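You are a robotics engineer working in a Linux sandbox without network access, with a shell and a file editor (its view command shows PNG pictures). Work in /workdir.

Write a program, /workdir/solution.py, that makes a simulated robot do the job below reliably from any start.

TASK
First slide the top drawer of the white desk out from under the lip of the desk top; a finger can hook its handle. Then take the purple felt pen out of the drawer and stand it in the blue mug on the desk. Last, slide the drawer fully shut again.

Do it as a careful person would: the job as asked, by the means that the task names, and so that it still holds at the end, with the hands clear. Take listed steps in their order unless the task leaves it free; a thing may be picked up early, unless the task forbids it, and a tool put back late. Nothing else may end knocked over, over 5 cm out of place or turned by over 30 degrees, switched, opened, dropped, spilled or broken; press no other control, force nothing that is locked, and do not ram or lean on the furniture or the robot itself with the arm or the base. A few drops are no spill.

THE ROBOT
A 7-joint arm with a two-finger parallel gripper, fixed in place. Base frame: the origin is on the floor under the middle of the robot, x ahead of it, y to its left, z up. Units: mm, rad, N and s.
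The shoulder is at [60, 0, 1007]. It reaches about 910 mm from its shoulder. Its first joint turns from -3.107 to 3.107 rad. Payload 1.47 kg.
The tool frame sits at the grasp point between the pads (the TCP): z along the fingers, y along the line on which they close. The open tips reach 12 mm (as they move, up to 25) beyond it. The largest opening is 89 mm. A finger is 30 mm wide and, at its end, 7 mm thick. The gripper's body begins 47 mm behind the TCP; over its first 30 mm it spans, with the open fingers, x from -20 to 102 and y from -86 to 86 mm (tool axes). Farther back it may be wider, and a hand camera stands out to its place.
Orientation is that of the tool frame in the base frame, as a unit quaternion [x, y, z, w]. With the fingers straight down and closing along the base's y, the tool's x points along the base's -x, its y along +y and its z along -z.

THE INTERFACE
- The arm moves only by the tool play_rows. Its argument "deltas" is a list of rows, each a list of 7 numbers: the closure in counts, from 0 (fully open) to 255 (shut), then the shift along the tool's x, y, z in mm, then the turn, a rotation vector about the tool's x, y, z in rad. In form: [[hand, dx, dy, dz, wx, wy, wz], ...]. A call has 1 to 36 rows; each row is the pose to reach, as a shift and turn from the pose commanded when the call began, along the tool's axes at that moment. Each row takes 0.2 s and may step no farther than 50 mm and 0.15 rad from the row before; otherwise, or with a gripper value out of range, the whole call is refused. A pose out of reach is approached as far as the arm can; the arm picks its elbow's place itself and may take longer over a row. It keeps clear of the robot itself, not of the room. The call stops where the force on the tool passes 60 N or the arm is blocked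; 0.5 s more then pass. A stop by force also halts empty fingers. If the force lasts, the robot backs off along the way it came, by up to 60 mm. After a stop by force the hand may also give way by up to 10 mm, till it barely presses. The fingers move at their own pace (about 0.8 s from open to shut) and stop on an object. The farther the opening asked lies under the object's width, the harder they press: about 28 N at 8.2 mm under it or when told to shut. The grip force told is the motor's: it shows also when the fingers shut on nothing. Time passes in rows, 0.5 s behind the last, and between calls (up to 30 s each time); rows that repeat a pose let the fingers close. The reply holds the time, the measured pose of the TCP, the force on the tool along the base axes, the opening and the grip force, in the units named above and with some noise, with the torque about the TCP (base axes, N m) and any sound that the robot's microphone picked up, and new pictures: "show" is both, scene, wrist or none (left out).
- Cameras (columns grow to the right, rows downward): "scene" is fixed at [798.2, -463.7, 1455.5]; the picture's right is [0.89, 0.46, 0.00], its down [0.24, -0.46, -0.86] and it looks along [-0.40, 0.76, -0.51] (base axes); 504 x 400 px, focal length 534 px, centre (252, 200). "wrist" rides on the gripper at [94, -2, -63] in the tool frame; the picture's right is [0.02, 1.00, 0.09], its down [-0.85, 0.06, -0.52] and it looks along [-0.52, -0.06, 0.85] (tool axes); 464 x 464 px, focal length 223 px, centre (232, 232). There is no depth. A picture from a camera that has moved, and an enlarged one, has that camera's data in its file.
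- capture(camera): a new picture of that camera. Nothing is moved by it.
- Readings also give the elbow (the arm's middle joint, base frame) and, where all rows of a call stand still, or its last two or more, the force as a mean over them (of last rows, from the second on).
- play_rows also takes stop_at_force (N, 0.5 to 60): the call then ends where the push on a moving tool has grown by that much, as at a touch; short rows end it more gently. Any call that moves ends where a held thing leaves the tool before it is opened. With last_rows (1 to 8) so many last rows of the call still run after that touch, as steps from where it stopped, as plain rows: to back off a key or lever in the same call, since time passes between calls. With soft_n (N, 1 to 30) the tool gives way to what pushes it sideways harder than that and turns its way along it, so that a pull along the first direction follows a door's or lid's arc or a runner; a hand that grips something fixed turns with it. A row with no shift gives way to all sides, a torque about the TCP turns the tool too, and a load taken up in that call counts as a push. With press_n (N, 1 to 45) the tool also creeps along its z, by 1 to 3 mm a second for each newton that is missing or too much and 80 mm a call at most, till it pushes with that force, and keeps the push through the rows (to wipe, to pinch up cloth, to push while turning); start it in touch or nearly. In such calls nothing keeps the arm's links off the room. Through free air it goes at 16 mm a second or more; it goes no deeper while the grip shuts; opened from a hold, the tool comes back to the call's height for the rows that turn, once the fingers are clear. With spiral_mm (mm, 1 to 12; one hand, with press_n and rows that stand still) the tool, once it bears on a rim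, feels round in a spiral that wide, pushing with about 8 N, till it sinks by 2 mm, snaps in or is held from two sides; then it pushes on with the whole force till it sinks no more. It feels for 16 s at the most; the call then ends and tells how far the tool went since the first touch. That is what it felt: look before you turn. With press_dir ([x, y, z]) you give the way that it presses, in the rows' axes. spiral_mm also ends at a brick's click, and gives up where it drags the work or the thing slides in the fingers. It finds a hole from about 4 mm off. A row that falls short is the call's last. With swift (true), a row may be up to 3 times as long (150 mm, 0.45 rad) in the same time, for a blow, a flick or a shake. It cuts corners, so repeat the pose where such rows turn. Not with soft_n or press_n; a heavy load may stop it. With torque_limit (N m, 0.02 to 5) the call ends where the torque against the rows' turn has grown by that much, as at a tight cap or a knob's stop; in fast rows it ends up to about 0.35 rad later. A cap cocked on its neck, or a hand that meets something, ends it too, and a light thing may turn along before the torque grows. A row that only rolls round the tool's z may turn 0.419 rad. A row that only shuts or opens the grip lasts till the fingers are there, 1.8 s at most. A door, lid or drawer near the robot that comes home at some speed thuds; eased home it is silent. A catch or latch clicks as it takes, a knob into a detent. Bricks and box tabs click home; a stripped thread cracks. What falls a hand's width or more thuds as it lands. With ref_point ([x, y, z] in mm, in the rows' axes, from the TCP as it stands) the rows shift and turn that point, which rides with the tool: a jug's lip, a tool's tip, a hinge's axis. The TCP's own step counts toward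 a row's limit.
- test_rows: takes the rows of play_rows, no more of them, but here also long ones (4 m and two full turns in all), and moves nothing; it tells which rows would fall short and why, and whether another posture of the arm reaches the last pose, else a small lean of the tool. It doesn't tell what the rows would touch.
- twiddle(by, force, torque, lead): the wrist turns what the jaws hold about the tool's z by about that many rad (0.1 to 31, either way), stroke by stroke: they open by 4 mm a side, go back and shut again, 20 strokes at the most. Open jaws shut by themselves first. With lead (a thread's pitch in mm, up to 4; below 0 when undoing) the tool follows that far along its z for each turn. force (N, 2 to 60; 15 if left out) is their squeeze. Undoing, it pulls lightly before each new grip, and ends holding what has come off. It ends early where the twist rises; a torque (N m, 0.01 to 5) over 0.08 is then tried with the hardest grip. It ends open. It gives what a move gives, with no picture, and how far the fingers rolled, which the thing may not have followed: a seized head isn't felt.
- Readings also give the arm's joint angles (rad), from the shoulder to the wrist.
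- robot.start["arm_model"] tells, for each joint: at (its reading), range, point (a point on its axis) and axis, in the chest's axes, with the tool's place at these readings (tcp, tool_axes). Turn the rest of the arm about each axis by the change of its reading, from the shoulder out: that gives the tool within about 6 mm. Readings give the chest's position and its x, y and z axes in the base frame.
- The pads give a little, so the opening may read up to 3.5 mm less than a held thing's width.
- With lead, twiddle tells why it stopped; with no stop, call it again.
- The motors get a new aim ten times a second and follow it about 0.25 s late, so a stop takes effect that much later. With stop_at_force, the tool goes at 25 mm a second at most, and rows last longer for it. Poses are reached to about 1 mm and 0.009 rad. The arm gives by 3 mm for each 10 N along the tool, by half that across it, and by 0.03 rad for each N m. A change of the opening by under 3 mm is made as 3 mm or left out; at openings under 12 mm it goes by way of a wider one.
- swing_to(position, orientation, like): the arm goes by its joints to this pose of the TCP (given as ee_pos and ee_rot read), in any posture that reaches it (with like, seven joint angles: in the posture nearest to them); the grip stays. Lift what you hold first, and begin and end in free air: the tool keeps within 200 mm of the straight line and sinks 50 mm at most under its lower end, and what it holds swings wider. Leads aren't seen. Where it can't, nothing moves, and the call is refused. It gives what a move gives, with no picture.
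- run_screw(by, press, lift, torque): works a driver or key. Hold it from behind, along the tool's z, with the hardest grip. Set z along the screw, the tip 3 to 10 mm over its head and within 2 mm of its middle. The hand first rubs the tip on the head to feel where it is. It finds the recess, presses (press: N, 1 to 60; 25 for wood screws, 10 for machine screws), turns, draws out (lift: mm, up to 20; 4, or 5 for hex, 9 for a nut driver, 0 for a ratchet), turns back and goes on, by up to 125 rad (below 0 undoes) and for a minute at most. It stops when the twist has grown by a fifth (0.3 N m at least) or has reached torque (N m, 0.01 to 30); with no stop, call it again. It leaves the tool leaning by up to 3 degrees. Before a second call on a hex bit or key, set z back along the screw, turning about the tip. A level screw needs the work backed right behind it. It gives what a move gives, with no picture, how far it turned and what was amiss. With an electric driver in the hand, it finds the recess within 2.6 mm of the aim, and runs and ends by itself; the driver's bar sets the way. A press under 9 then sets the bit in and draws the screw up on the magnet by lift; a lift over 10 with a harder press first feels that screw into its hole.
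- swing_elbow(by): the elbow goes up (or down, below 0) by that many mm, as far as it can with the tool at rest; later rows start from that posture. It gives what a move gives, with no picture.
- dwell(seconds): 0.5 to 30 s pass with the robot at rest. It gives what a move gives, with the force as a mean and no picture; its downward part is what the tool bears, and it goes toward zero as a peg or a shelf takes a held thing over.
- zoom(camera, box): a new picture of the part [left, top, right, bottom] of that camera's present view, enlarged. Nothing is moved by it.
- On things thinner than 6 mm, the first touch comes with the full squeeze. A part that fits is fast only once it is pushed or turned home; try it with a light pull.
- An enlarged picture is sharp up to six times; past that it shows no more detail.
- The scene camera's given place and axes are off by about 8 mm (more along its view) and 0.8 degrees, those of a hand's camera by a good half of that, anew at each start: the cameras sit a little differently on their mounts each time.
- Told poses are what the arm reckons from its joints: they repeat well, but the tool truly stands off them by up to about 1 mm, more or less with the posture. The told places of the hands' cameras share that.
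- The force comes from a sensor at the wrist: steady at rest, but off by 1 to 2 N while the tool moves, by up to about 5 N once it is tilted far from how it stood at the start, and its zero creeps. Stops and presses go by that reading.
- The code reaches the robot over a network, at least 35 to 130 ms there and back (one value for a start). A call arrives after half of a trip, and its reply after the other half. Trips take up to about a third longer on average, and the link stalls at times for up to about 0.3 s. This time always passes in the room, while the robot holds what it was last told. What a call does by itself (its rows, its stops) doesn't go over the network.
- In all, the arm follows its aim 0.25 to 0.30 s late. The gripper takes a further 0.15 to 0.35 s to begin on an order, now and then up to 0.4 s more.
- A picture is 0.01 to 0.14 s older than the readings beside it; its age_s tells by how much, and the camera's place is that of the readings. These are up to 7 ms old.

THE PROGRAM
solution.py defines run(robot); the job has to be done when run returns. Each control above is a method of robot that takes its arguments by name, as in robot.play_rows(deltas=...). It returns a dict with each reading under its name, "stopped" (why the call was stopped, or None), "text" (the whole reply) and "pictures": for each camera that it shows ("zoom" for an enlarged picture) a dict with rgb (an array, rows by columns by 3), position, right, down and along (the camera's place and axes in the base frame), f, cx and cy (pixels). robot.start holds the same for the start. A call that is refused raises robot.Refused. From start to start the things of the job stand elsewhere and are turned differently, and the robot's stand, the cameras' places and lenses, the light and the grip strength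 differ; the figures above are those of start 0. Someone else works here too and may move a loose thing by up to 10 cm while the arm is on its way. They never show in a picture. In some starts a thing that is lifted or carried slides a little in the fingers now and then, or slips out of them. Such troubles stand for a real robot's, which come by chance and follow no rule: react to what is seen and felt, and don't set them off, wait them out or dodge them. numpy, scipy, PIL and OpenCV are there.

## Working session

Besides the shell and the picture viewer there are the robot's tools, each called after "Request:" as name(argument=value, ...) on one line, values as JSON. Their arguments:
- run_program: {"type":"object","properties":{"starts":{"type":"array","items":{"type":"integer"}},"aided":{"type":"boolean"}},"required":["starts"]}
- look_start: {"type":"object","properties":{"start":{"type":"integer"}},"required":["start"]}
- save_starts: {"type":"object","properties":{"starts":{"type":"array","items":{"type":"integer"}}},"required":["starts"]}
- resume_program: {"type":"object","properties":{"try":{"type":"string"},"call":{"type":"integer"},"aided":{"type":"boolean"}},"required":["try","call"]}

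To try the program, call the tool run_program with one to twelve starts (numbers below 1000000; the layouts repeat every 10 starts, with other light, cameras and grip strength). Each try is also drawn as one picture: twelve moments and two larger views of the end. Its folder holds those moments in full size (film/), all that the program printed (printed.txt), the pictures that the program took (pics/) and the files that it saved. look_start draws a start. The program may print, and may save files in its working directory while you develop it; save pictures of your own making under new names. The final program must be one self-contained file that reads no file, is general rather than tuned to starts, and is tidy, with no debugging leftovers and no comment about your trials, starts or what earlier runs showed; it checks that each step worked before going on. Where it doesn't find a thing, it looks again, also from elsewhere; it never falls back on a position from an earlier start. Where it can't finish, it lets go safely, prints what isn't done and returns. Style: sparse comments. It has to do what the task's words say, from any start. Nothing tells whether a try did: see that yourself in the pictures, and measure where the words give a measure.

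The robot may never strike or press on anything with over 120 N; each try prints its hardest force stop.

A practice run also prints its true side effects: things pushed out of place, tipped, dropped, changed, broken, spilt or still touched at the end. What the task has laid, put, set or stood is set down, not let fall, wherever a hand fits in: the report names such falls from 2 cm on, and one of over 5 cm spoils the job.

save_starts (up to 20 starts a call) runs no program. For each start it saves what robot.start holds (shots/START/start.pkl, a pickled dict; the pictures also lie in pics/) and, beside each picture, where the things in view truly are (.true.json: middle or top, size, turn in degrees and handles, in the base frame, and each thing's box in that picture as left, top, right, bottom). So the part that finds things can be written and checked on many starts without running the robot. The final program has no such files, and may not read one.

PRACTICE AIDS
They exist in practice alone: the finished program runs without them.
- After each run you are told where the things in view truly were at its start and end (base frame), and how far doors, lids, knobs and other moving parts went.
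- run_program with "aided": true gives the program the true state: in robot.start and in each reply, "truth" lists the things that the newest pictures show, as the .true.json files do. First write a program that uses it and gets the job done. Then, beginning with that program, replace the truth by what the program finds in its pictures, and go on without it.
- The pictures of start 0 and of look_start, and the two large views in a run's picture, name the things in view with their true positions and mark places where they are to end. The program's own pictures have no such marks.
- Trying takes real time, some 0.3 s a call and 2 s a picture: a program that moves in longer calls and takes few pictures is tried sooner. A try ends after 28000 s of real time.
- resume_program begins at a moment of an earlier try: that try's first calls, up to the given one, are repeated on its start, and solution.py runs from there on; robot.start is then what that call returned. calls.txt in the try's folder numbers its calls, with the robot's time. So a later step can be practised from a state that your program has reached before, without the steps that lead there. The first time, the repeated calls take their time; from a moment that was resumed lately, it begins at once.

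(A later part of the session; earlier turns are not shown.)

```bash
cd /workdir && cat build.sh && wc -l src/*.py && cat src/a_base.py src/b_arm.py
```

```text
#!/bin/bash
# dev build keeps the log lines; final build strips them
cd /workdir
python - "$1" <<'P'
import glob,sys,re
s='\n\n'.join(open(f).read() for f in sorted(glob.glob('src/*.py')))
if sys.argv[1]=='final': s=''.join(l for l in s.splitlines(True) if not re.match(r'\s*log\(',l))
else: s+=open('dev/z_log.py').read()+(open(sys.argv[1]).read() if sys.argv[1] else '')
compile(s,'solution.py','exec'); open('solution.py','w').write(s)
P
   83 src/a_base.py
  309 src/b_arm.py
  128 src/c_view.py
  249 src/d_desk.py
  202 src/e_things.py
  222 src/f_plan.py
  354 src/g_job.py
 1547 total
"""Open the desk's top drawer, stand the purple felt pen in the blue mug, shut the drawer."""
import contextlib
import copy
import itertools
from types import SimpleNamespace

import cv2
import numpy as np
from scipy import ndimage
from scipy.optimize import least_squares, minimize
from scipy.spatial.transform import Rotation

EX, EY, EZ = np.eye(3)

# The desk's shape in its own frame: x to the right of the drawer's middle,
# y inward from the shut drawer's face, z up from the desk top.
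TOP_LEFT, TOP_RIGHT, TOP_FRONT, TOP_BACK, TOP_THICK = -227.0, 1200.0, -3.0, 615.5, 20.5
FRONT_HALF, FRONT_THICK, FRONT_TOP, FRONT_BOTTOM = 225.0, 16.0, -28.0, -261.0
BOX_HALF, BOX_TOP, BOX_FLOOR, BOX_FRONT, BOX_BACK = 188.0, -60.0, -236.0, 27.0, 460.0
HANDLE_HALF, HANDLE_OUT, HANDLE_TOP, HANDLE_BOTTOM = 125.0, 18.3, -39.7, -63.7
DRAWER_TRAVEL = 365.0
CLUTTER_HEIGHT = 55.0
FLOOR_LAMP = ((-393, 352, -760), 135, 1200)
KEEP_OUT = [((540, 280, 0), (TOP_RIGHT, TOP_BACK, 280)),     # laptop
            ((250, -1000, -800), (1000, -250, -70)),         # chair
            ((400, -1200, -800), (1100, -620, 400)),         # its back
            ((-2000, TOP_BACK, -800), (2000, 2000, 2000))]   # wall

MUG_RADIUS, MUG_HEIGHT, MUG_FLOOR, MUG_HANDLE_REACH = 39.0, 95.0, 8.0, 78.0
PEN_LENGTH, PEN_RADIUS, CAP_LENGTH = 136.0, 5.5, 38.0

MAX_GAP, PEN_GAP, RELEASE_GAP = 88.8, 24.0, 19.0
FINGER_HALF = 15.0
THINNEST_HOLD = 4.0
ROBOT_STAND = ((-140, -130, 0), (160, 220, 740))
ROBOT_MAST = ((-100, 170, 0), 30, 2000)


class Failed(Exception):
    """A step that could not be done."""


class Missed(Failed):
    """A step that is worth another go after a new look."""


def unit(v):
    v = np.asarray(v, float)
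    return v / np.linalg.norm(v, axis=-1, keepdims=True)


def turn(axis, degrees):
    return Rotation.from_rotvec(unit(axis) * np.radians(degrees)).as_matrix()


def frame(z, x):
    z = unit(z)
    x = unit(x - np.dot(x, z) * z)
    return np.column_stack([x, np.cross(z, x), z])


def heading(degrees):
    return turn(EZ, degrees) @ EX


def tip_reach(gap):
    """How far the fingertips stand beyond the TCP."""
    return float(np.interp(gap, [0, 20, 40, 60, 75, MAX_GAP], [24.6, 24.6, 23.3, 20.4, 16.9, 12.4]))


class Desk:
    def __init__(self, origin, yaw, opening=0.0):
        self.origin = np.array(origin, float)
        self.yaw = float(yaw)
        self.opening = float(opening)
        self.axes = turn(EZ, yaw)
        self.right, self.inward = self.axes[:, 0], self.axes[:, 1]

    def world(self, points):
        return np.asarray(points, float) @ self.axes.T + self.origin

    def local(self, points):
        return (np.asarray(points, float) - self.origin) @ self.axes
# ---------------------------------------------------------------- arm and room

class Arm:
    """Kinematics for whole batches of postures."""

    def __init__(self, start):
        model = start["arm_model"]
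        chest, axes = np.array(start["chest position"]), np.array(start["chest axes"]).T
        self.at = np.array(model["at"])
        self.low, self.high = np.array(model["range"]).T
        self.points = np.array(model["point"]) @ axes.T + chest
        self.axes = unit(np.array(model["axis"]) @ axes.T)
        self.tcp = axes @ model["tcp"] + chest
        self.tool = Rotation.from_matrix(axes @ np.array(model["tool_axes"]).T).as_matrix()
        self.skew = [np.cross(np.eye(3), axis) for axis in self.axes]
        self.shoulder = self.points[0]

    def forward(self, q):
        """TCP, tool axes, joint points and joint axes."""
        rot, shift = np.tile(np.eye(3), (len(q), 1, 1)), np.zeros((len(q), 3))
        points, axes = [], []
        for point, axis, skew, angle in zip(self.points, self.axes, self.skew, (q - self.at).T):
            points.append(rot @ point + shift)
            axes.append(rot @ axis)
            angle = angle[:, None, None]
            rot = rot @ (np.eye(3) + np.sin(angle) * skew + (1 - np.cos(angle)) * (skew @ skew))
            shift = points[-1] - rot @ point
        return rot @ self.tcp + shift, rot @ self.tool, np.stack(points, 1), np.stack(axes, 1)

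    def follow(self, pos, rot, q, rounds=8, upright=0):
        """Postures near q for these poses, and each one's room to the joint limits (-1: no posture)."""
        q = np.array(q, float)
        for step in range(rounds + 1):
            tcp, tool, points, axes = self.forward(q)
            twist = Rotation.from_matrix(rot @ tool.transpose(0, 2, 1)).as_rotvec()
            miss = np.hstack([(pos - tcp) / 300, twist])
            if step == rounds:
                break
            jac = np.concatenate([np.cross(axes, tcp[:, None] - points) / 300, axes], 2)
            normal = jac @ jac.transpose(0, 2, 1) + 3e-4 * np.eye(7)
            pull = jac @ miss[:, :, None]
            if step < upright:
                normal[:, 2, 2] += 0.05
                pull[:, 2, 0] -= 0.05 * q[:, 2]
            change = np.linalg.solve(normal, pull)[:, :, 0]
            q += change / np.maximum(1, abs(change).max(1, keepdims=True) / 0.4)
            if step < upright:
                q[:, 6] = (q[:, 6] + np.pi) % (2 * np.pi) - np.pi
                q[:, 3] = np.clip(q[:, 3], 0.5, self.high[3])
        room = np.minimum(q - self.low, self.high - q).min(1)
        room = np.minimum(room, q[:, 3] - 0.5)
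        return q, np.where(np.linalg.norm(miss, axis=1) < 4e-3, room, -1.0)

    def solve(self, pos, rot):
        """Elbow-up postures for these poses."""
        seed = np.tile([0, 0.3, 0, 1.7, 0, 1.1, 0.0], (len(pos), 1))
        seed[:, 0] = np.arctan2(pos[:, 1] - self.shoulder[1], pos[:, 0] - self.shoulder[0])
        rest = self.forward(seed)[1].transpose(0, 2, 1) @ rot
        seed[:, 6] = np.arctan2(rest[:, 1, 0] - rest[:, 0, 1], rest[:, 0, 0] + rest[:, 1, 1])
        return self.follow(pos, rot, seed, rounds=26, upright=22)

    def balls(self, q, gap):
        """Centres and radii of balls that cover the hand and wrist, and the rest of the arm."""
        tcp, tool, points, axes = self.forward(q)
        shape = hand_shape(gap)
        hand = tcp[:, None] + shape[:, :3] @ tool.transpose(0, 2, 1)
        elbow, wrist, along, side = points[:, 3], points[:, 5], axes[:, 4], -axes[:, 5]
        near = [wrist, wrist + 42 * side, (wrist + tcp - 247 * tool[:, :, 2]) / 2, wrist - 55 * along + 42 * side]
        far = [wrist - 115 * along + 25 * side, wrist - 180 * along, wrist - 250 * along,
               elbow, elbow - 70 * axes[:, 3], (points[:, 1] + points[:, 2]) / 2]
        return ((np.concatenate([hand, np.stack(near, 1)], 1), np.r_[shape[:, 3], 48, 48, 46, 44]),
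                (np.stack(far, 1), np.array([50, 50, 62, 62, 62, 70.0])))

    def own_distance(self, points):
        """Distance to the arm's own column and shoulder."""
        column = post_distance(points, self.shoulder * [1, 1, 0], 65, self.shoulder[2])
        return np.minimum(column, np.linalg.norm(points - self.shoulder, axis=-1) - 115)


def hand_shape(gap):
    """Balls (x, y, z, radius) in the tool frame; the fingertips are left out."""
    knuckle = [np.interp(gap, (0, 24, MAX_GAP), course) for course in ((45, 55, 78), (-43, -48, -70))]
    balls = [(94, 0, -84, 22), (65, 0, -110, 12), (-40, 0, -92, 22), (-40, 0, -114, 22), (0, -44, -167, 13)]
    balls += [(0, 0, z, 41) for z in (-130, -160, -190, -220, -255)]
    for side in (-1, 1):
        balls += [(0, side * 27, -64, 28), (0, side * 22, -92, 33), (0, side * 16, -125, 37),
                  (0, side * knuckle[0], knuckle[1], 10),
                  (0, side * (gap / 2 + 28), tip_reach(gap) - 64, 10),
                  (0, side * (gap / 2 + 8), tip_reach(gap) - 55, 15)]
    return np.array(balls, float)


def box_distance(points, low, high):
    out = np.maximum(np.array(low) - points, points - np.array(high))
    return np.linalg.norm(np.maximum(out, 0), axis=-1) + np.minimum(out.max(-1), 0)


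def post_distance(points, foot, radius, height):
    side = np.linalg.norm(points[..., :2] - foot[:2], axis=-1) - radius
    above = abs(points[..., 2] - foot[2] - height / 2) - height / 2
    return np.hypot(np.maximum(side, 0), np.maximum(above, 0)) + np.minimum(np.maximum(side, above), 0)


def stand_distance(points):
    return box_distance(points, *ROBOT_STAND)


class Room:
    """What the arm, and the pen that it may hold, have to keep clear of."""

    def __init__(self, arm):
        self.arm, self.desk, self.mug = arm, None, None
        self.clutter, self.mug_height = CLUTTER_HEIGHT, MUG_HEIGHT

    def assuming(self, clutter, mug_height=MUG_HEIGHT):
        """The same room with other heights for the things on the desk."""
        room = copy.copy(self)
        room.clutter, room.mug_height = clutter, mug_height
        return room

    def distance(self, points, opening=None, floors=True):
        if self.desk is None:
            return points[..., 2] - 880
        p = self.desk.local(points)
        face = -(self.desk.opening if opening is None else opening)
        boxes = [((TOP_LEFT, TOP_FRONT, -TOP_THICK), (TOP_RIGHT, TOP_BACK, 0)),
                 ((-FRONT_HALF, face, FRONT_BOTTOM), (FRONT_HALF, face + FRONT_THICK, FRONT_TOP)),
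                 ((-BOX_HALF, face, FRONT_BOTTOM), (BOX_HALF, face + BOX_FRONT, BOX_TOP)),
                 ((-HANDLE_HALF, face - HANDLE_OUT, HANDLE_BOTTOM), (HANDLE_HALF, face, HANDLE_TOP)),
                 ((-BOX_HALF - 16, face, FRONT_BOTTOM), (-BOX_HALF, 0, BOX_TOP)),
                 ((BOX_HALF, face, FRONT_BOTTOM), (BOX_HALF + 16, 0, BOX_TOP)),
                 ((TOP_LEFT, 0, -800), (-BOX_HALF, TOP_BACK, 0)),
                 ((BOX_HALF, 0, -800), (TOP_RIGHT, TOP_BACK, 0)),
                 *KEEP_OUT]
        if floors:
            boxes += [((-BOX_HALF, face, FRONT_BOTTOM), (BOX_HALF, TOP_BACK, BOX_FLOOR + 2 * PEN_RADIUS)),
                      ((TOP_LEFT + 15, 15, -5), (TOP_RIGHT, TOP_BACK, self.clutter))]
        found = [box_distance(p, low, high) for low, high in boxes]
        found += [post_distance(p, *FLOOR_LAMP), post_distance(points, *ROBOT_MAST), stand_distance(points)]
        if self.mug is not None:
            found.append(post_distance(points, self.mug, MUG_RADIUS, self.mug_height))
            if floors:
                found.append(post_distance(points, self.mug, MUG_HANDLE_REACH, MUG_HEIGHT - 8))
        return np.min(found, 0)

    def clearance(self, q, gap, opening=None):
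        (hand, hand_radii), (links, link_radii) = self.arm.balls(q, gap)
        points, radii = np.concatenate([hand, links], 1), np.r_[hand_radii, link_radii]
        own = self.arm.own_distance(hand) - hand_radii
        return np.minimum((self.distance(points, opening) - radii).min(1), own.min(1))

    def trace(self, path, rot, gap, openings=None, first=0):
        """Along straight paths: first and last postures, least joint room, least clearance from a point on."""
        start, room = self.arm.solve(path[0], rot)
        q, clear = start, np.inf
        for i, pos in enumerate(path):
            last, (q, left) = q, self.arm.follow(pos, rot, q, rounds=5)
            room = np.where(abs(q - last).max(1) < 0.7, np.minimum(room, left), -1.0)
            if i >= first:
                clear = np.minimum(clear, self.clearance(q, gap, None if openings is None else openings[i]))
        return start, q, room, clear

    def overhang(self, points):
        """How far points are from having the desk or the drawer under them."""
        p = self.desk.local(points)[..., :2]
        return np.maximum(0, np.minimum(box_distance(p, (TOP_LEFT + 60, 40), (TOP_RIGHT, TOP_BACK)),
                                        box_distance(p, (-140, 70 - self.desk.opening), (140, 100))))


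class Router:
    """Finds a way through free air between two postures. `extra` are balls that ride with the tool."""

    def __init__(self, room, gap, extra, carrying):
        # The mug may have been moved, and the pen may stand in it.
        self.room, self.arm = room.assuming(MUG_HEIGHT - 10, MUG_HEIGHT if carrying else PEN_LENGTH), room.arm
        self.gap, self.extra, self.carrying = gap, extra, carrying
        self.known = {}

    def stops_near(self, q):
        pos, rot = self.arm.forward(q[None])[:2]
        outward = unit((pos[0] - self.arm.shoulder) * [1, 1, 0])
        shifts = np.array([up * EZ + out * outward for up in (0, 70, 150, 260) for out in (0, -90, 90, 180)])[1:]
        stops, room = self.arm.follow(pos + shifts, rot, np.tile(q, (len(shifts), 1)), rounds=12)
        return [q, *stops[room > 0.03], np.array([q[0], -0.3, 0, 1.9, 0, 1.55, q[6]])]

    def cost(self, a, b):
        cost = abs(b - a).max() + 0.5 * np.linalg.norm((b - a)[:4]) + 0.2 * (a is not b)
        if self.carrying:
            cost += self.room.overhang(self.arm.forward(np.linspace(a, b, 9))[0]).max() / 40
        return cost

    def clearances(self, a, b):
        key = (a.tobytes(), b.tobytes())
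            q = np.linspace(a, b, 2 + int(max(abs(b - a).max() / 0.08, abs(b - a)[:4].max() / 0.03)))
            tcp, tool = self.arm.forward(q)[:2]
            points = tcp[:, None] + self.extra[:, :3] @ tool.transpose(0, 2, 1)
            free = np.minimum(self.room.distance(points), self.arm.own_distance(points)) - self.extra[:, 3]
            self.known[key] = q, np.minimum(self.room.clearance(q, self.gap), free.min(1))

    def route(self, start, goal):
        def passes(a, b, margin):
            q, clear = self.clearances(a, b)
            near_ends = [self.clearances(end, end)[1][0] - 2 + 2.5 * margin * abs(q - end).max(1)
                         for end in (start, goal)]
            return (clear >= np.minimum(margin, np.minimum(*near_ends))).all()

        pairs = sorted(itertools.product(self.stops_near(start), self.stops_near(goal)),
                       key=lambda pair: self.cost(start, pair[0]) + self.cost(*pair) + self.cost(pair[1], goal))
        for margin, (a, b) in itertools.product((30, 15, 5), pairs):
            if passes(start, a, margin) and passes(b, goal, margin) and passes(a, b, margin):
                return [stop for stop in (a, b) if stop is not start and stop is not goal] + [goal]
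        raise Failed("there is no clear way for the arm")


class Hand:
    """Moves the tool and keeps track of the commanded pose."""

    def __init__(self, robot, room):
        self.robot, self.room, self.arm = robot, room, room.arm
        self.closure = 0
        self.held = None
        self.note(robot.start)
        self.aim, self.aim_rot = self.pos, self.rot

    def note(self, reply):
        self.pos = np.array(reply["ee_pos"], float)
        self.rot = Rotation.from_quat(reply["ee_rot"]).as_matrix()
        self.q = np.array(reply["joint angles"], float)
        self.force = np.array(reply["ft_force"], float)
        self.gap = float(reply["finger_gap"])
        return reply

    def line(self, pos, rot=None, step=25.0, touch=None):
        """Move in a straight line; tells whether the move was stopped on the way."""
        pos, rot = np.asarray(pos, float), self.aim_rot if rot is None else rot
        options = {} if touch is None else {"stop_at_force": touch}
        while True:
            way = pos - self.aim
            twist = Rotation.from_matrix(self.aim_rot.T @ rot).as_rotvec()
            count = max(1, int(np.ceil(max(np.linalg.norm(way) / step, np.linalg.norm(twist) / 0.1))))
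            shares = np.arange(1, min(count, 36) + 1) / count
            rows = [[self.closure, *(share * np.r_[way @ self.aim_rot, twist]).tolist()] for share in shares]
            reply = self.note(self.robot.play_rows(deltas=rows, **options))
            if "out of reach" in reply["text"]:
                self.aim, self.aim_rot = self.pos, self.rot
                raise Failed("a pose is out of the arm's reach")
            share = shares[-1]
            if reply["stopped"]:
                share = (self.pos - self.aim) @ way / max(way @ way, 1.0)
            self.aim = self.aim + share * way
            self.aim_rot = self.aim_rot @ Rotation.from_rotvec(np.clip(share, 0, 1) * twist).as_matrix()
            self.check_hold()
            if reply["stopped"] or count <= 36:
                return bool(reply["stopped"])

    def check_hold(self):
        if self.held is not None and self.gap < THINNEST_HOLD:
            self.held = None
            raise Missed("the pen slipped out of the fingers")

    def retrace(self, places):
        """Go through these places, even if the pen is lost on the way."""
        held, self.held = self.held, None
        for place in places:
            if self.line(place, step=12) and held is not None and self.gap < THINNEST_HOLD:
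                self.line(place, step=12)
        self.held = held
        self.check_hold()

    def shift(self, way, **options):
        return self.line(self.aim + way, **options)

    def rest(self, rows=2):
        self.note(self.robot.play_rows(deltas=[[self.closure, 0, 0, 0, 0, 0, 0]] * rows))

    def grip(self, gap):
        closure = int(round(np.clip(255 * (1 - gap / MAX_GAP), 0, 255)))
        if closure != self.closure:
            self.closure = closure
            self.rest(3)

    def release(self):
        self.held = None
        self.grip(RELEASE_GAP)

    def swing(self, q, depth=2):
        pos, rot = (value[0] for value in self.arm.forward(q[None])[:2])
        try:
            reply = self.note(self.robot.swing_to(
                position=pos.tolist(), orientation=Rotation.from_matrix(rot).as_quat().tolist(), like=q.tolist()))
        except self.robot.Refused as refusal:
            if depth == 0:
                raise Failed(f"the arm can't swing there: {refusal}") from None
            self.swing((self.q + q) / 2, depth - 1)
            self.swing(q, depth - 1)
            return
        self.aim, self.aim_rot = (self.pos, self.rot) if reply["stopped"] else (pos, rot)
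        self.check_hold()
        if reply["stopped"]:
            raise Failed(reply["stopped"])

    def travel(self, q):
        extra = [(0, side * (self.gap / 2 + 5), tip_reach(self.gap) - 10, 18) for side in (-1, 1)]
        if self.held is not None:
            extra += [(*point, 10) for point in self.held.points(8)]
        for posture in Router(self.room, self.gap, np.array(extra), self.held is not None).route(self.q, q):
            self.swing(posture)
```

```bash
cd /workdir && cat src/c_view.py src/d_desk.py
```

```text
# ---------------------------------------------------------------- pictures

class View:
    """A picture with its camera.

    `mount` is the correction that all wrist pictures share: the camera's shift and turn on its
    bracket, and the whole hand's tilt against its told pose.
    """

    def __init__(self, picture, hand=None, mount=None, margin=7):
        self.rgb = np.ascontiguousarray(picture["rgb"], np.uint8)
        self.f, self.centre = float(picture["f"]), np.array([picture["cx"], picture["cy"]]) - 0.5
        self.told_pos = np.array(picture["position"], float)
        self.told_axes = np.column_stack([picture["right"], picture["down"], picture["along"]])
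        self.mount = np.zeros(9) if mount is None else mount
        self.shade = np.log(self.rgb.astype(np.float32).mean(2) + 12)
        self.free = np.ones(self.shade.shape, np.uint8)
        self.tcp, self.tool = self.told_pos, self.told_axes
        if hand is not None:
            self.tcp, self.tool = hand.pos, hand.rot
            self.mask_hand(hand.gap, hand.held, margin)

    @property
    def tilt(self):
        return cv2.Rodrigues(self.mount[6:])[0]

    @property
    def pos(self):
        return self.tcp + self.tilt @ (self.told_pos + self.told_axes @ self.mount[:3] - self.tcp)

    @property
    def axes(self):
        return self.tilt @ self.told_axes @ cv2.Rodrigues(self.mount[3:6])[0]

    def on_tool(self, points):
        return self.tcp + points @ (self.tilt @ self.tool).T

    def project(self, points):
        p = (points - self.pos) @ self.axes
        depth = p[..., 2:]
        return np.where(depth > 1, self.centre + self.f * p[..., :2] / np.maximum(depth, 1), -1e4)

    def rays(self, pixels):
        p = (np.asarray(pixels, float) - self.centre) / self.f
        return unit(np.concatenate([p, np.ones_like(p[..., :1])], -1)) @ self.axes.T

    def on_level(self, pixels, z):
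        rays = self.rays(pixels)
        return self.pos + rays * (z - self.pos[2]) / np.minimum(rays[..., 2:], -1e-3)

    def mask_hand(self, gap, held, margin):
        inner, tip = gap / 2, tip_reach(gap)
        parts = [((-15, 15), (inner, inner + 15), (tip - 45, tip)),
                 ((-15, 17), (inner, inner + 22), (tip - 60, tip - 38)),
                 ((-15, 17), (inner * 0.7, inner + 48), (-70, -48)),
                 ((-24, 24), (0, 52), (-70, -47))]
        solids = [np.array(list(itertools.product(*[(a - margin, b + margin) for a, b in part]))) * [1, side, 1]
                  for part in parts for side in (-1, 1)]
        if held is not None:
            solids.append(np.array([end + (PEN_RADIUS + 2) * way for end in held.points(2)
                                    for way in (EX + EY, EX - EY, EY - EX, -EX - EY)]))
        for corners in solids:
            pixels = self.project(self.on_tool(corners))
            pixels = np.clip(pixels[pixels[:, 0] > -1e4], -9000, 9000).astype(np.int32)
            cv2.fillConvexPoly(self.free, cv2.convexHull(pixels), 0)

    def shows(self, pixels):
        return sample(self.free, pixels, cv2.BORDER_CONSTANT) > 0


def sample(image, pixels, border=cv2.BORDER_REPLICATE):
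    """The image's values at an array of pixel places."""
    flat = np.clip(pixels.reshape(-1, 2), -1e4, 1e4).astype(np.float32)
    padded = np.resize(flat, (-(-len(flat) // 512), 512, 2))
    values = cv2.remap(image, padded, None, cv2.INTER_LINEAR, borderMode=border)
    return values.reshape(-1, *image.shape[2:])[:len(flat)].reshape(pixels.shape[:-1] + image.shape[2:])


class Eyes:
    def __init__(self, robot, hand):
        self.robot, self.hand = robot, hand
        self.mount, self.margin = np.zeros(9), 7
        self.first = self.wrist()
        self.offset = (self.first.told_pos - hand.pos) @ hand.rot

    def wrist(self):
        return View(self.robot.capture(camera="wrist")["pictures"]["wrist"], self.hand, self.mount, self.margin)

    def scene(self):
        return View(self.robot.capture(camera="scene")["pictures"]["scene"])

    def settled(self):
        self.hand.rest(1)
        return self.wrist()

    def look(self, target, eye):
        """Picture the target from near the given place; None where the arm can't get there."""
        hand, arm = self.hand, self.hand.arm
        homeward = unit((arm.shoulder - eye) * [1, 1, 0])
        shifts = [np.zeros(3), 50 * EZ, 140 * homeward, 220 * homeward]
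        shifts += [70 * heading(angle) for angle in range(0, 360, 60)]
        pos, rot, cost = [], [], []
        past_the_pen = (0,) if hand.held is None else (-20, 20)
        for shift, roll, aside in itertools.product(shifts, range(0, 360, 30), past_the_pen):
            axes = frame(target - eye - shift, heading(roll + 1)) @ turn(EX, aside) @ turn(EY, 22)
            pos.append(eye + shift - axes @ self.offset)
            rot.append(axes)
            cost.append(np.linalg.norm(shift) / 35 + 4 * (1 + axes[2, 2]))
        q, room = arm.solve(np.array(pos), np.array(rot))
        cost = np.array(cost) + 0.5 * abs(q - hand.q).max(1)
        cost[(room < 0.2) | (hand.room.clearance(q, hand.gap) < 35)] = np.inf
        if not np.isfinite(cost.min()):
            return None
        hand.travel(q[np.argmin(cost)])
        return self.settled()

    def look_round(self, swing):
        """Four pictures from high up, after swinging the arm by so many degrees; the wrist turns in between."""
        hand, arm = self.hand, self.hand.arm
        out = (hand.aim - arm.shoulder) * [1, 1, 0]
        high = arm.shoulder + out * min(1, 450 / np.linalg.norm(out)) + 225 * EZ
        hand.line(high, frame(-EZ, hand.aim_rot[:, 0]), step=35)
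        base = np.clip(hand.q[0] + np.radians(swing), -2, 2)
        views = []
        for angle in np.array([2.35, 0.8, -0.8, -2.35]) * (1 if hand.q[6] > 0 else -1):
            hand.swing(np.r_[base if swing else hand.q[0], hand.q[1:6], angle])
            views.append(self.settled())
        return views
# ---------------------------------------------------------------- finding the desk

USUAL_DESK_HEIGHT = 760.0

# Straight edges of the desk: from, to, the side that is brighter (None: either), rides on the drawer.
DESK_EDGES = [
    ((TOP_LEFT, 10, 0), (TOP_LEFT, TOP_BACK - 10, 0), EX, False),
    ((TOP_LEFT + 10, TOP_FRONT, 0), (900, TOP_FRONT, 0), EY, False),
    ((-200, TOP_FRONT, -TOP_THICK), (200, TOP_FRONT, -TOP_THICK), EZ, False),
    ((240, TOP_FRONT, -TOP_THICK), (720, TOP_FRONT, -TOP_THICK), EZ, False),
    ((TOP_LEFT + 10, TOP_BACK, 0), (260, TOP_BACK, 0), -EY, False),
    ((-FRONT_HALF, 0, -280), (-FRONT_HALF, 0, -690), None, False),
    ((FRONT_HALF, 0, -280), (FRONT_HALF, 0, -690), None, False),
    ((-FRONT_HALF, 0, -35), (-FRONT_HALF, 0, FRONT_BOTTOM + 10), None, True),
    ((FRONT_HALF, 0, -35), (FRONT_HALF, 0, FRONT_BOTTOM + 10), None, True),
    ((-180, FRONT_THICK, FRONT_TOP), (180, FRONT_THICK, FRONT_TOP), -EY, True),
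    ((-200, 0, FRONT_TOP), (200, 0, FRONT_TOP), None, True),
    ((-200, 0, FRONT_BOTTOM), (200, 0, FRONT_BOTTOM), None, True),
    ((-120, -HANDLE_OUT, -62.9), (120, -HANDLE_OUT, -62.9), None, True),
    ((-120, -HANDLE_OUT, -43.5), (120, -HANDLE_OUT, -43.5), EY, True),
]


def desk_corners(views, count=5, cell=6.0, cells=480):
    """Desk poses at which the pictures, laid flat at desk height, show a bright corner."""
    middle = (cells - 1) / 2
    x, y = (np.mgrid[:cells, :cells][::-1] - middle) * cell
    level = np.dstack([x, y, np.full_like(x, USUAL_DESK_HEIGHT)])
    slope, seen = np.zeros((cells, cells, 2), np.float32), np.full((cells, cells, 1), 0.7, np.float32)
    for view in views:
        pixels = view.project(level)
        flat = cv2.GaussianBlur(sample(view.shade, pixels), (0, 0), 1.0)
        step = np.dstack(np.gradient(flat)[::-1])
        valid = cv2.erode(view.shows(pixels).astype(np.uint8), np.ones((5, 5)))[..., None]
        slope += valid * step / (np.linalg.norm(step, axis=2, keepdims=True) + 0.05)
        seen += valid
    slope = cv2.GaussianBlur(slope / seen, (0, 0), 1.0)

    def run_mean(image, first, last, axis):
        mean = ndimage.uniform_filter1d(image, int((last - first) / cell), axis, mode="constant")
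        return np.roll(mean, -int((first + last) / 2 / cell), axis)

    in_reach = (np.hypot(x - TOP_LEFT, y) < 1000) & (y > -100)
    found = []
    for yaw in np.arange(-180, 180, 1.5):
        axes = turn(EZ, yaw)[:2, :2]
        turned = cv2.warpAffine(slope, np.c_[axes, middle - axes @ [middle, middle]], (cells, cells),
                                flags=cv2.INTER_LINEAR | cv2.WARP_INVERSE_MAP)
        rightward, inward = cv2.split(cv2.transform(turned, axes.T))
        side = run_mean(rightward, 0, 600, 0) + 0.5 * run_mean(rightward, 0, 150, 0)
        front = run_mean(inward, 0, 900, 1) + 0.5 * run_mean(inward, 0, 150, 1)
        score = in_reach * np.maximum(side, 0) * np.maximum(front, 0)
        for _ in range(2):
            best = np.unravel_index(np.argmax(score), score.shape)
            origin = turn(EZ, yaw) @ (level[best] - [TOP_LEFT, TOP_FRONT, 0])
            found.append((score[best], Desk(origin, yaw)))
            cv2.circle(score, (int(best[1]), int(best[0])), 4, 0, -1)
    desks = []
    for _, desk in sorted(found, key=lambda item: -item[0]):
        if all(np.linalg.norm(desk.origin - other.origin) > 30 or abs(desk.yaw - other.yaw) > 8 for other in desks):
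            desks.append(desk)
        if len(desks) == count:
            break
    return desks


def hidden(points, eye, low, high):
    """Whether a box stands between these points and the eye."""
    way = eye - points + 1e-9
    near, far = (np.array(low) + 0.7 - points) / way, (np.array(high) - 0.7 - points) / way
    return np.maximum(np.minimum(near, far).max(-1), 0) < np.minimum(np.maximum(near, far).min(-1), 1)


class DeskEdges:
    """The desk's edges, cut into short pieces that are looked for in pictures."""

    def __init__(self):
        pieces = []
        for start, end, bright, rides in DESK_EDGES:
            count = int(round(np.linalg.norm(np.subtract(end, start)) / 60))
            for points in np.linspace(start, end, count * 16).reshape(count, 16, 3):
                pieces.append((points, np.zeros(3) if bright is None else bright, rides))
        self.points, self.bright, self.rides = (np.array(column) for column in zip(*pieces))
        self.crosswise = self.points[:, 0, 0] == self.points[:, -1, 0]

    def placed(self, desk):
        return self.points - desk.opening * self.rides[:, None, None] * EY

    def profiles(self, desk, view, reach):
        """For the pieces in view: their numbers, pixel places across each, and the edge strength there."""
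        local, eye, face = self.placed(desk), desk.local(view.pos), -desk.opening
        world = desk.world(local)
        pixels = view.project(world)
        shown = view.shows(pixels).all(1) & ~hidden(world[:, 8], view.pos, (-145, -135, 685), (165, 225, 742))
        for box in (((TOP_LEFT, TOP_FRONT, -TOP_THICK), (TOP_RIGHT, TOP_BACK, 0)),
                    ((-FRONT_HALF, 0, -750), (FRONT_HALF, TOP_BACK, FRONT_BOTTOM)),
                    ((-FRONT_HALF, face, FRONT_BOTTOM), (FRONT_HALF, face + FRONT_THICK, FRONT_TOP))):
            shown &= ~hidden(local[:, ::5], eye, *box).any(1)
        facing = unit(eye - local[:, 8])[:, 1] < -0.2
        shown &= facing | (local[:, 8, 2] > -1) | (self.rides & (local[:, :, 2].min(1) > -50))
        shown &= np.linalg.norm(pixels[:, -1] - pixels[:, 0], axis=1) > 5
        index = np.flatnonzero(shown)
        offsets = np.arange(-reach - 0.5, reach + 0.6, 0.25)
        if not len(index):
            return index, np.zeros((0, len(offsets) - 4, 2)), np.zeros((0, len(offsets) - 4))
        pixels = pixels[index]
        across = unit(pixels[:, -1] - pixels[:, 0])[:, ::-1] * [1, -1]
        sign = np.sign(((view.project(desk.world(local[index, 8] + self.bright[index])) - pixels[:, 8])
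                        * across).sum(1)) * self.bright[index].any(1)
        places = pixels[:, None] + offsets[:, None, None] * across[:, None, None]
        colour = sample(view.rgb.astype(np.float32), places).mean(2)
        step = (colour[:, 4:] - colour[:, :-4]) / (colour.mean(1, keepdims=True) + 12)
        strength = np.where(sign[:, None] == 0, np.sqrt((step ** 2).mean(2)), sign[:, None] * step.mean(2))
        return index, places.mean(2)[:, 2:-2], strength

    def measure(self, desk, view, reach):
        """The pieces found and the rays to them in the camera's axes."""
        index, places, strength = self.profiles(desk, view, reach)
        peaks = np.zeros_like(strength)
        inner = strength[:, 1:-1]
        peaks[:, 1:-1] = inner * (inner >= strength[:, :-2]) * (inner >= strength[:, 2:]) * (inner > 0.02)
        best = (peaks * np.exp(-np.linspace(-1, 1, peaks.shape[1]) ** 2)).argmax(1)
        rows = np.flatnonzero(peaks.max(1, initial=0) > 0)
        return index[rows], view.rays(places[rows, best[rows]]) @ view.axes

    def opening(self, desk, views, low, high):
        """The opening, within these bounds, at which the drawer's edges show best."""
        def evidence(opening):
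            total = 0.0
            for view in views:
                index, _, strength = self.profiles(Desk(desk.origin, desk.yaw, opening), view, 0.5)
                strength = np.maximum(strength[self.rides[index]].max(1, initial=0), 0)
                total += (strength / (strength + 0.06) - 0.15).sum()
            return total

        rough = max(np.arange(low, high + 1, 2.0), key=evidence)
        return max(np.clip(rough + np.arange(-1.5, 2, 0.5), low, high), key=evidence)


def matched_features(views):
    """For pairs of pictures, the rays (in camera axes) to features that both show."""
    sift, matcher = cv2.SIFT_create(1200, contrastThreshold=0.02), cv2.BFMatcher()
    contrast = cv2.createCLAHE(2.0, (4, 4))
    features, pairs = [], []
    for view in views:
        grey = contrast.apply(cv2.cvtColor(view.rgb, cv2.COLOR_RGB2GRAY))
        keys, marks = sift.detectAndCompute(grey, view.free)
        if len(keys) > 10:
            features.append((view, view.rays(np.array([key.pt for key in keys]) - 0.25) @ view.axes, marks))
    for (a, rays_a, marks_a), (b, rays_b, marks_b) in itertools.combinations(features, 2):
        good = [m for m, n in matcher.knnMatch(marks_a, marks_b, k=2) if m.distance < 0.75 * n.distance]
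        if good and np.linalg.norm(a.pos - b.pos) > 50:
            pairs.append((a, rays_a[[m.queryIdx for m in good]], b, rays_b[[m.trainIdx for m in good]]))
    return pairs


def feature_misses(pairs):
    misses = [np.zeros(0)]
    for a, rays_a, b, rays_b in pairs:
        base, one, two = unit(b.pos - a.pos), rays_a @ a.axes.T, rays_b @ b.axes.T
        misses.append(a.f * (np.cross(one, two) @ base) / np.sqrt(2.001 - (one @ base) ** 2 - (two @ base) ** 2))
    return np.concatenate(misses)


class FingerOutline:
    """The open fingers stay put while the room passes by, so their outline tells how the camera sits."""

    EDGES = [((-10, 44.8, 11.9), (10, 44.8, 11.9), 5), ((-14.7, 44.3, -17), (-14.7, 44.3, 6), 6),
             ((15, 46.1, 10.5), (15, 49.1, 10.5), 2), ((15.4, 51.1, 4), (15.4, 51.1, 8), 2)]

    def __init__(self, views):
        self.view = views[0]
        points = np.concatenate([np.linspace(*edge) for edge in self.EDGES])
        self.points = np.r_[points, points * [1, -1, 1]]
        grey = np.percentile([view.rgb.mean(2) for view in views], 85, axis=0)
        grey = (16 * np.sqrt(grey)).astype(np.uint8)
        limit = cv2.threshold(grey[self.view.free == 0], 0, 1, cv2.THRESH_OTSU)[0]
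        dark = cv2.resize(grey, None, fx=3, fy=3) <= limit
        distance = ndimage.distance_transform_edt(~dark) - ndimage.distance_transform_edt(dark)
        self.distance = cv2.GaussianBlur(distance / 3, (0, 0), 2)[1::3, 1::3]

    def misses(self):
        pixels = self.view.project(self.view.on_tool(self.points))
        return ndimage.map_coordinates(self.distance, pixels.T[::-1], order=1, mode="nearest")


def bounded(misses, limit):
    return misses / np.sqrt(1 + (misses / limit) ** 2)


def fit_desk(desk, views, fingers, reaches, pairs=(), drawer=False):
    """Fit the desk's pose and, in place, the wrist camera's mount. Also gives the share of edges that fit."""
    edges, mount = DeskEdges(), views[0].mount
    usual = np.array([4, 4, 6, 0.006, 0.006, 0.006, 0.003, 0.003, 0.003])
    for reach in reaches:
        found = [(view, *edges.measure(desk, view, reach)) for view in views]
        kept = abs(feature_misses(pairs)) < 1.5 * reach

        def edge_misses(trial):
            world, misses = trial.world(edges.placed(trial)[:, [0, -1]]), []
            for view, index, rays in found:
                normal = unit(np.cross(*(world[index] - view.pos).transpose(1, 0, 2)))
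                misses.append(view.f * (normal * (rays @ view.axes.T)).sum(1)[drawer | ~edges.rides[index]])
            return np.concatenate(misses)

        def residuals(x):
            mount[:] = x[5:] * usual
            misses = np.r_[edge_misses(Desk(x[:3], x[3], x[4])), 0.6 * feature_misses(pairs)[kept]]
            return np.r_[bounded(misses, reach / 3) / 0.5, bounded(fingers.misses(), reach ** 2 / 2) / 0.3,
                         x[5:], (x[:5] - first[:5]) / 20]

        first = np.r_[desk.origin, desk.yaw, desk.opening, mount / usual]
        x = least_squares(residuals, first, method="lm", max_nfev=180).x
        desk, mount[:] = Desk(x[:3], x[3], x[4]), x[5:] * usual

    def count(pieces, weights=None):
        return np.bincount(edges.crosswise[pieces[drawer | ~edges.rides[pieces]]], weights, 2)

    fitting = count(np.concatenate([index for _, index, _ in found]), abs(edge_misses(desk)) < 0.7)
    in_view = count(np.concatenate([edges.profiles(desk, view, 0.5)[0] for view in views]))
    log('share', fitting, in_view)
    return desk, np.sqrt(np.prod(fitting / (in_view + [15, 5])))


def best_fit(desks, views, drops):
    """The best fit that starts from one of these poses, moved down along the line of sight by one of these drops."""
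    fits, mount, fingers = [], views[0].mount, FingerOutline(views)
    eye = np.mean([view.pos for view in views[:5]], axis=0)
    for desk, drop in itertools.product(desks, drops):
        mount[:] = 0
        desk = Desk(desk.origin + drop * (desk.origin - eye) / (eye - desk.origin)[2], desk.yaw)
        fits.append((*fit_desk(desk, views, fingers, (7, 4, 2)), mount.copy()))
    desk, share, mount[:] = max(fits, key=lambda fit: fit[1])
    return desk, share


def rough_desk(views, scene):
    """The desk's pose in pictures taken without knowing where it stands."""
    desk, share = best_fit(desk_corners([*views, scene]), views, (-11, 0, 11))
    desk.opening = DeskEdges().opening(desk, views, 0, DRAWER_TRAVEL + 10)
    return desk, share


def exact_desk(desk, views, near):
    desk, _ = best_fit([desk], views, range(-36, 37, 12))
    pairs, fingers = matched_features(views), FingerOutline(views)
    desk, _ = fit_desk(desk, views, fingers, (5, 3), pairs)
    desk.opening = DeskEdges().opening(desk, near, 0, DRAWER_TRAVEL + 10)
    return fit_desk(desk, views, fingers, (2, 1.5), pairs, drawer=True)
```

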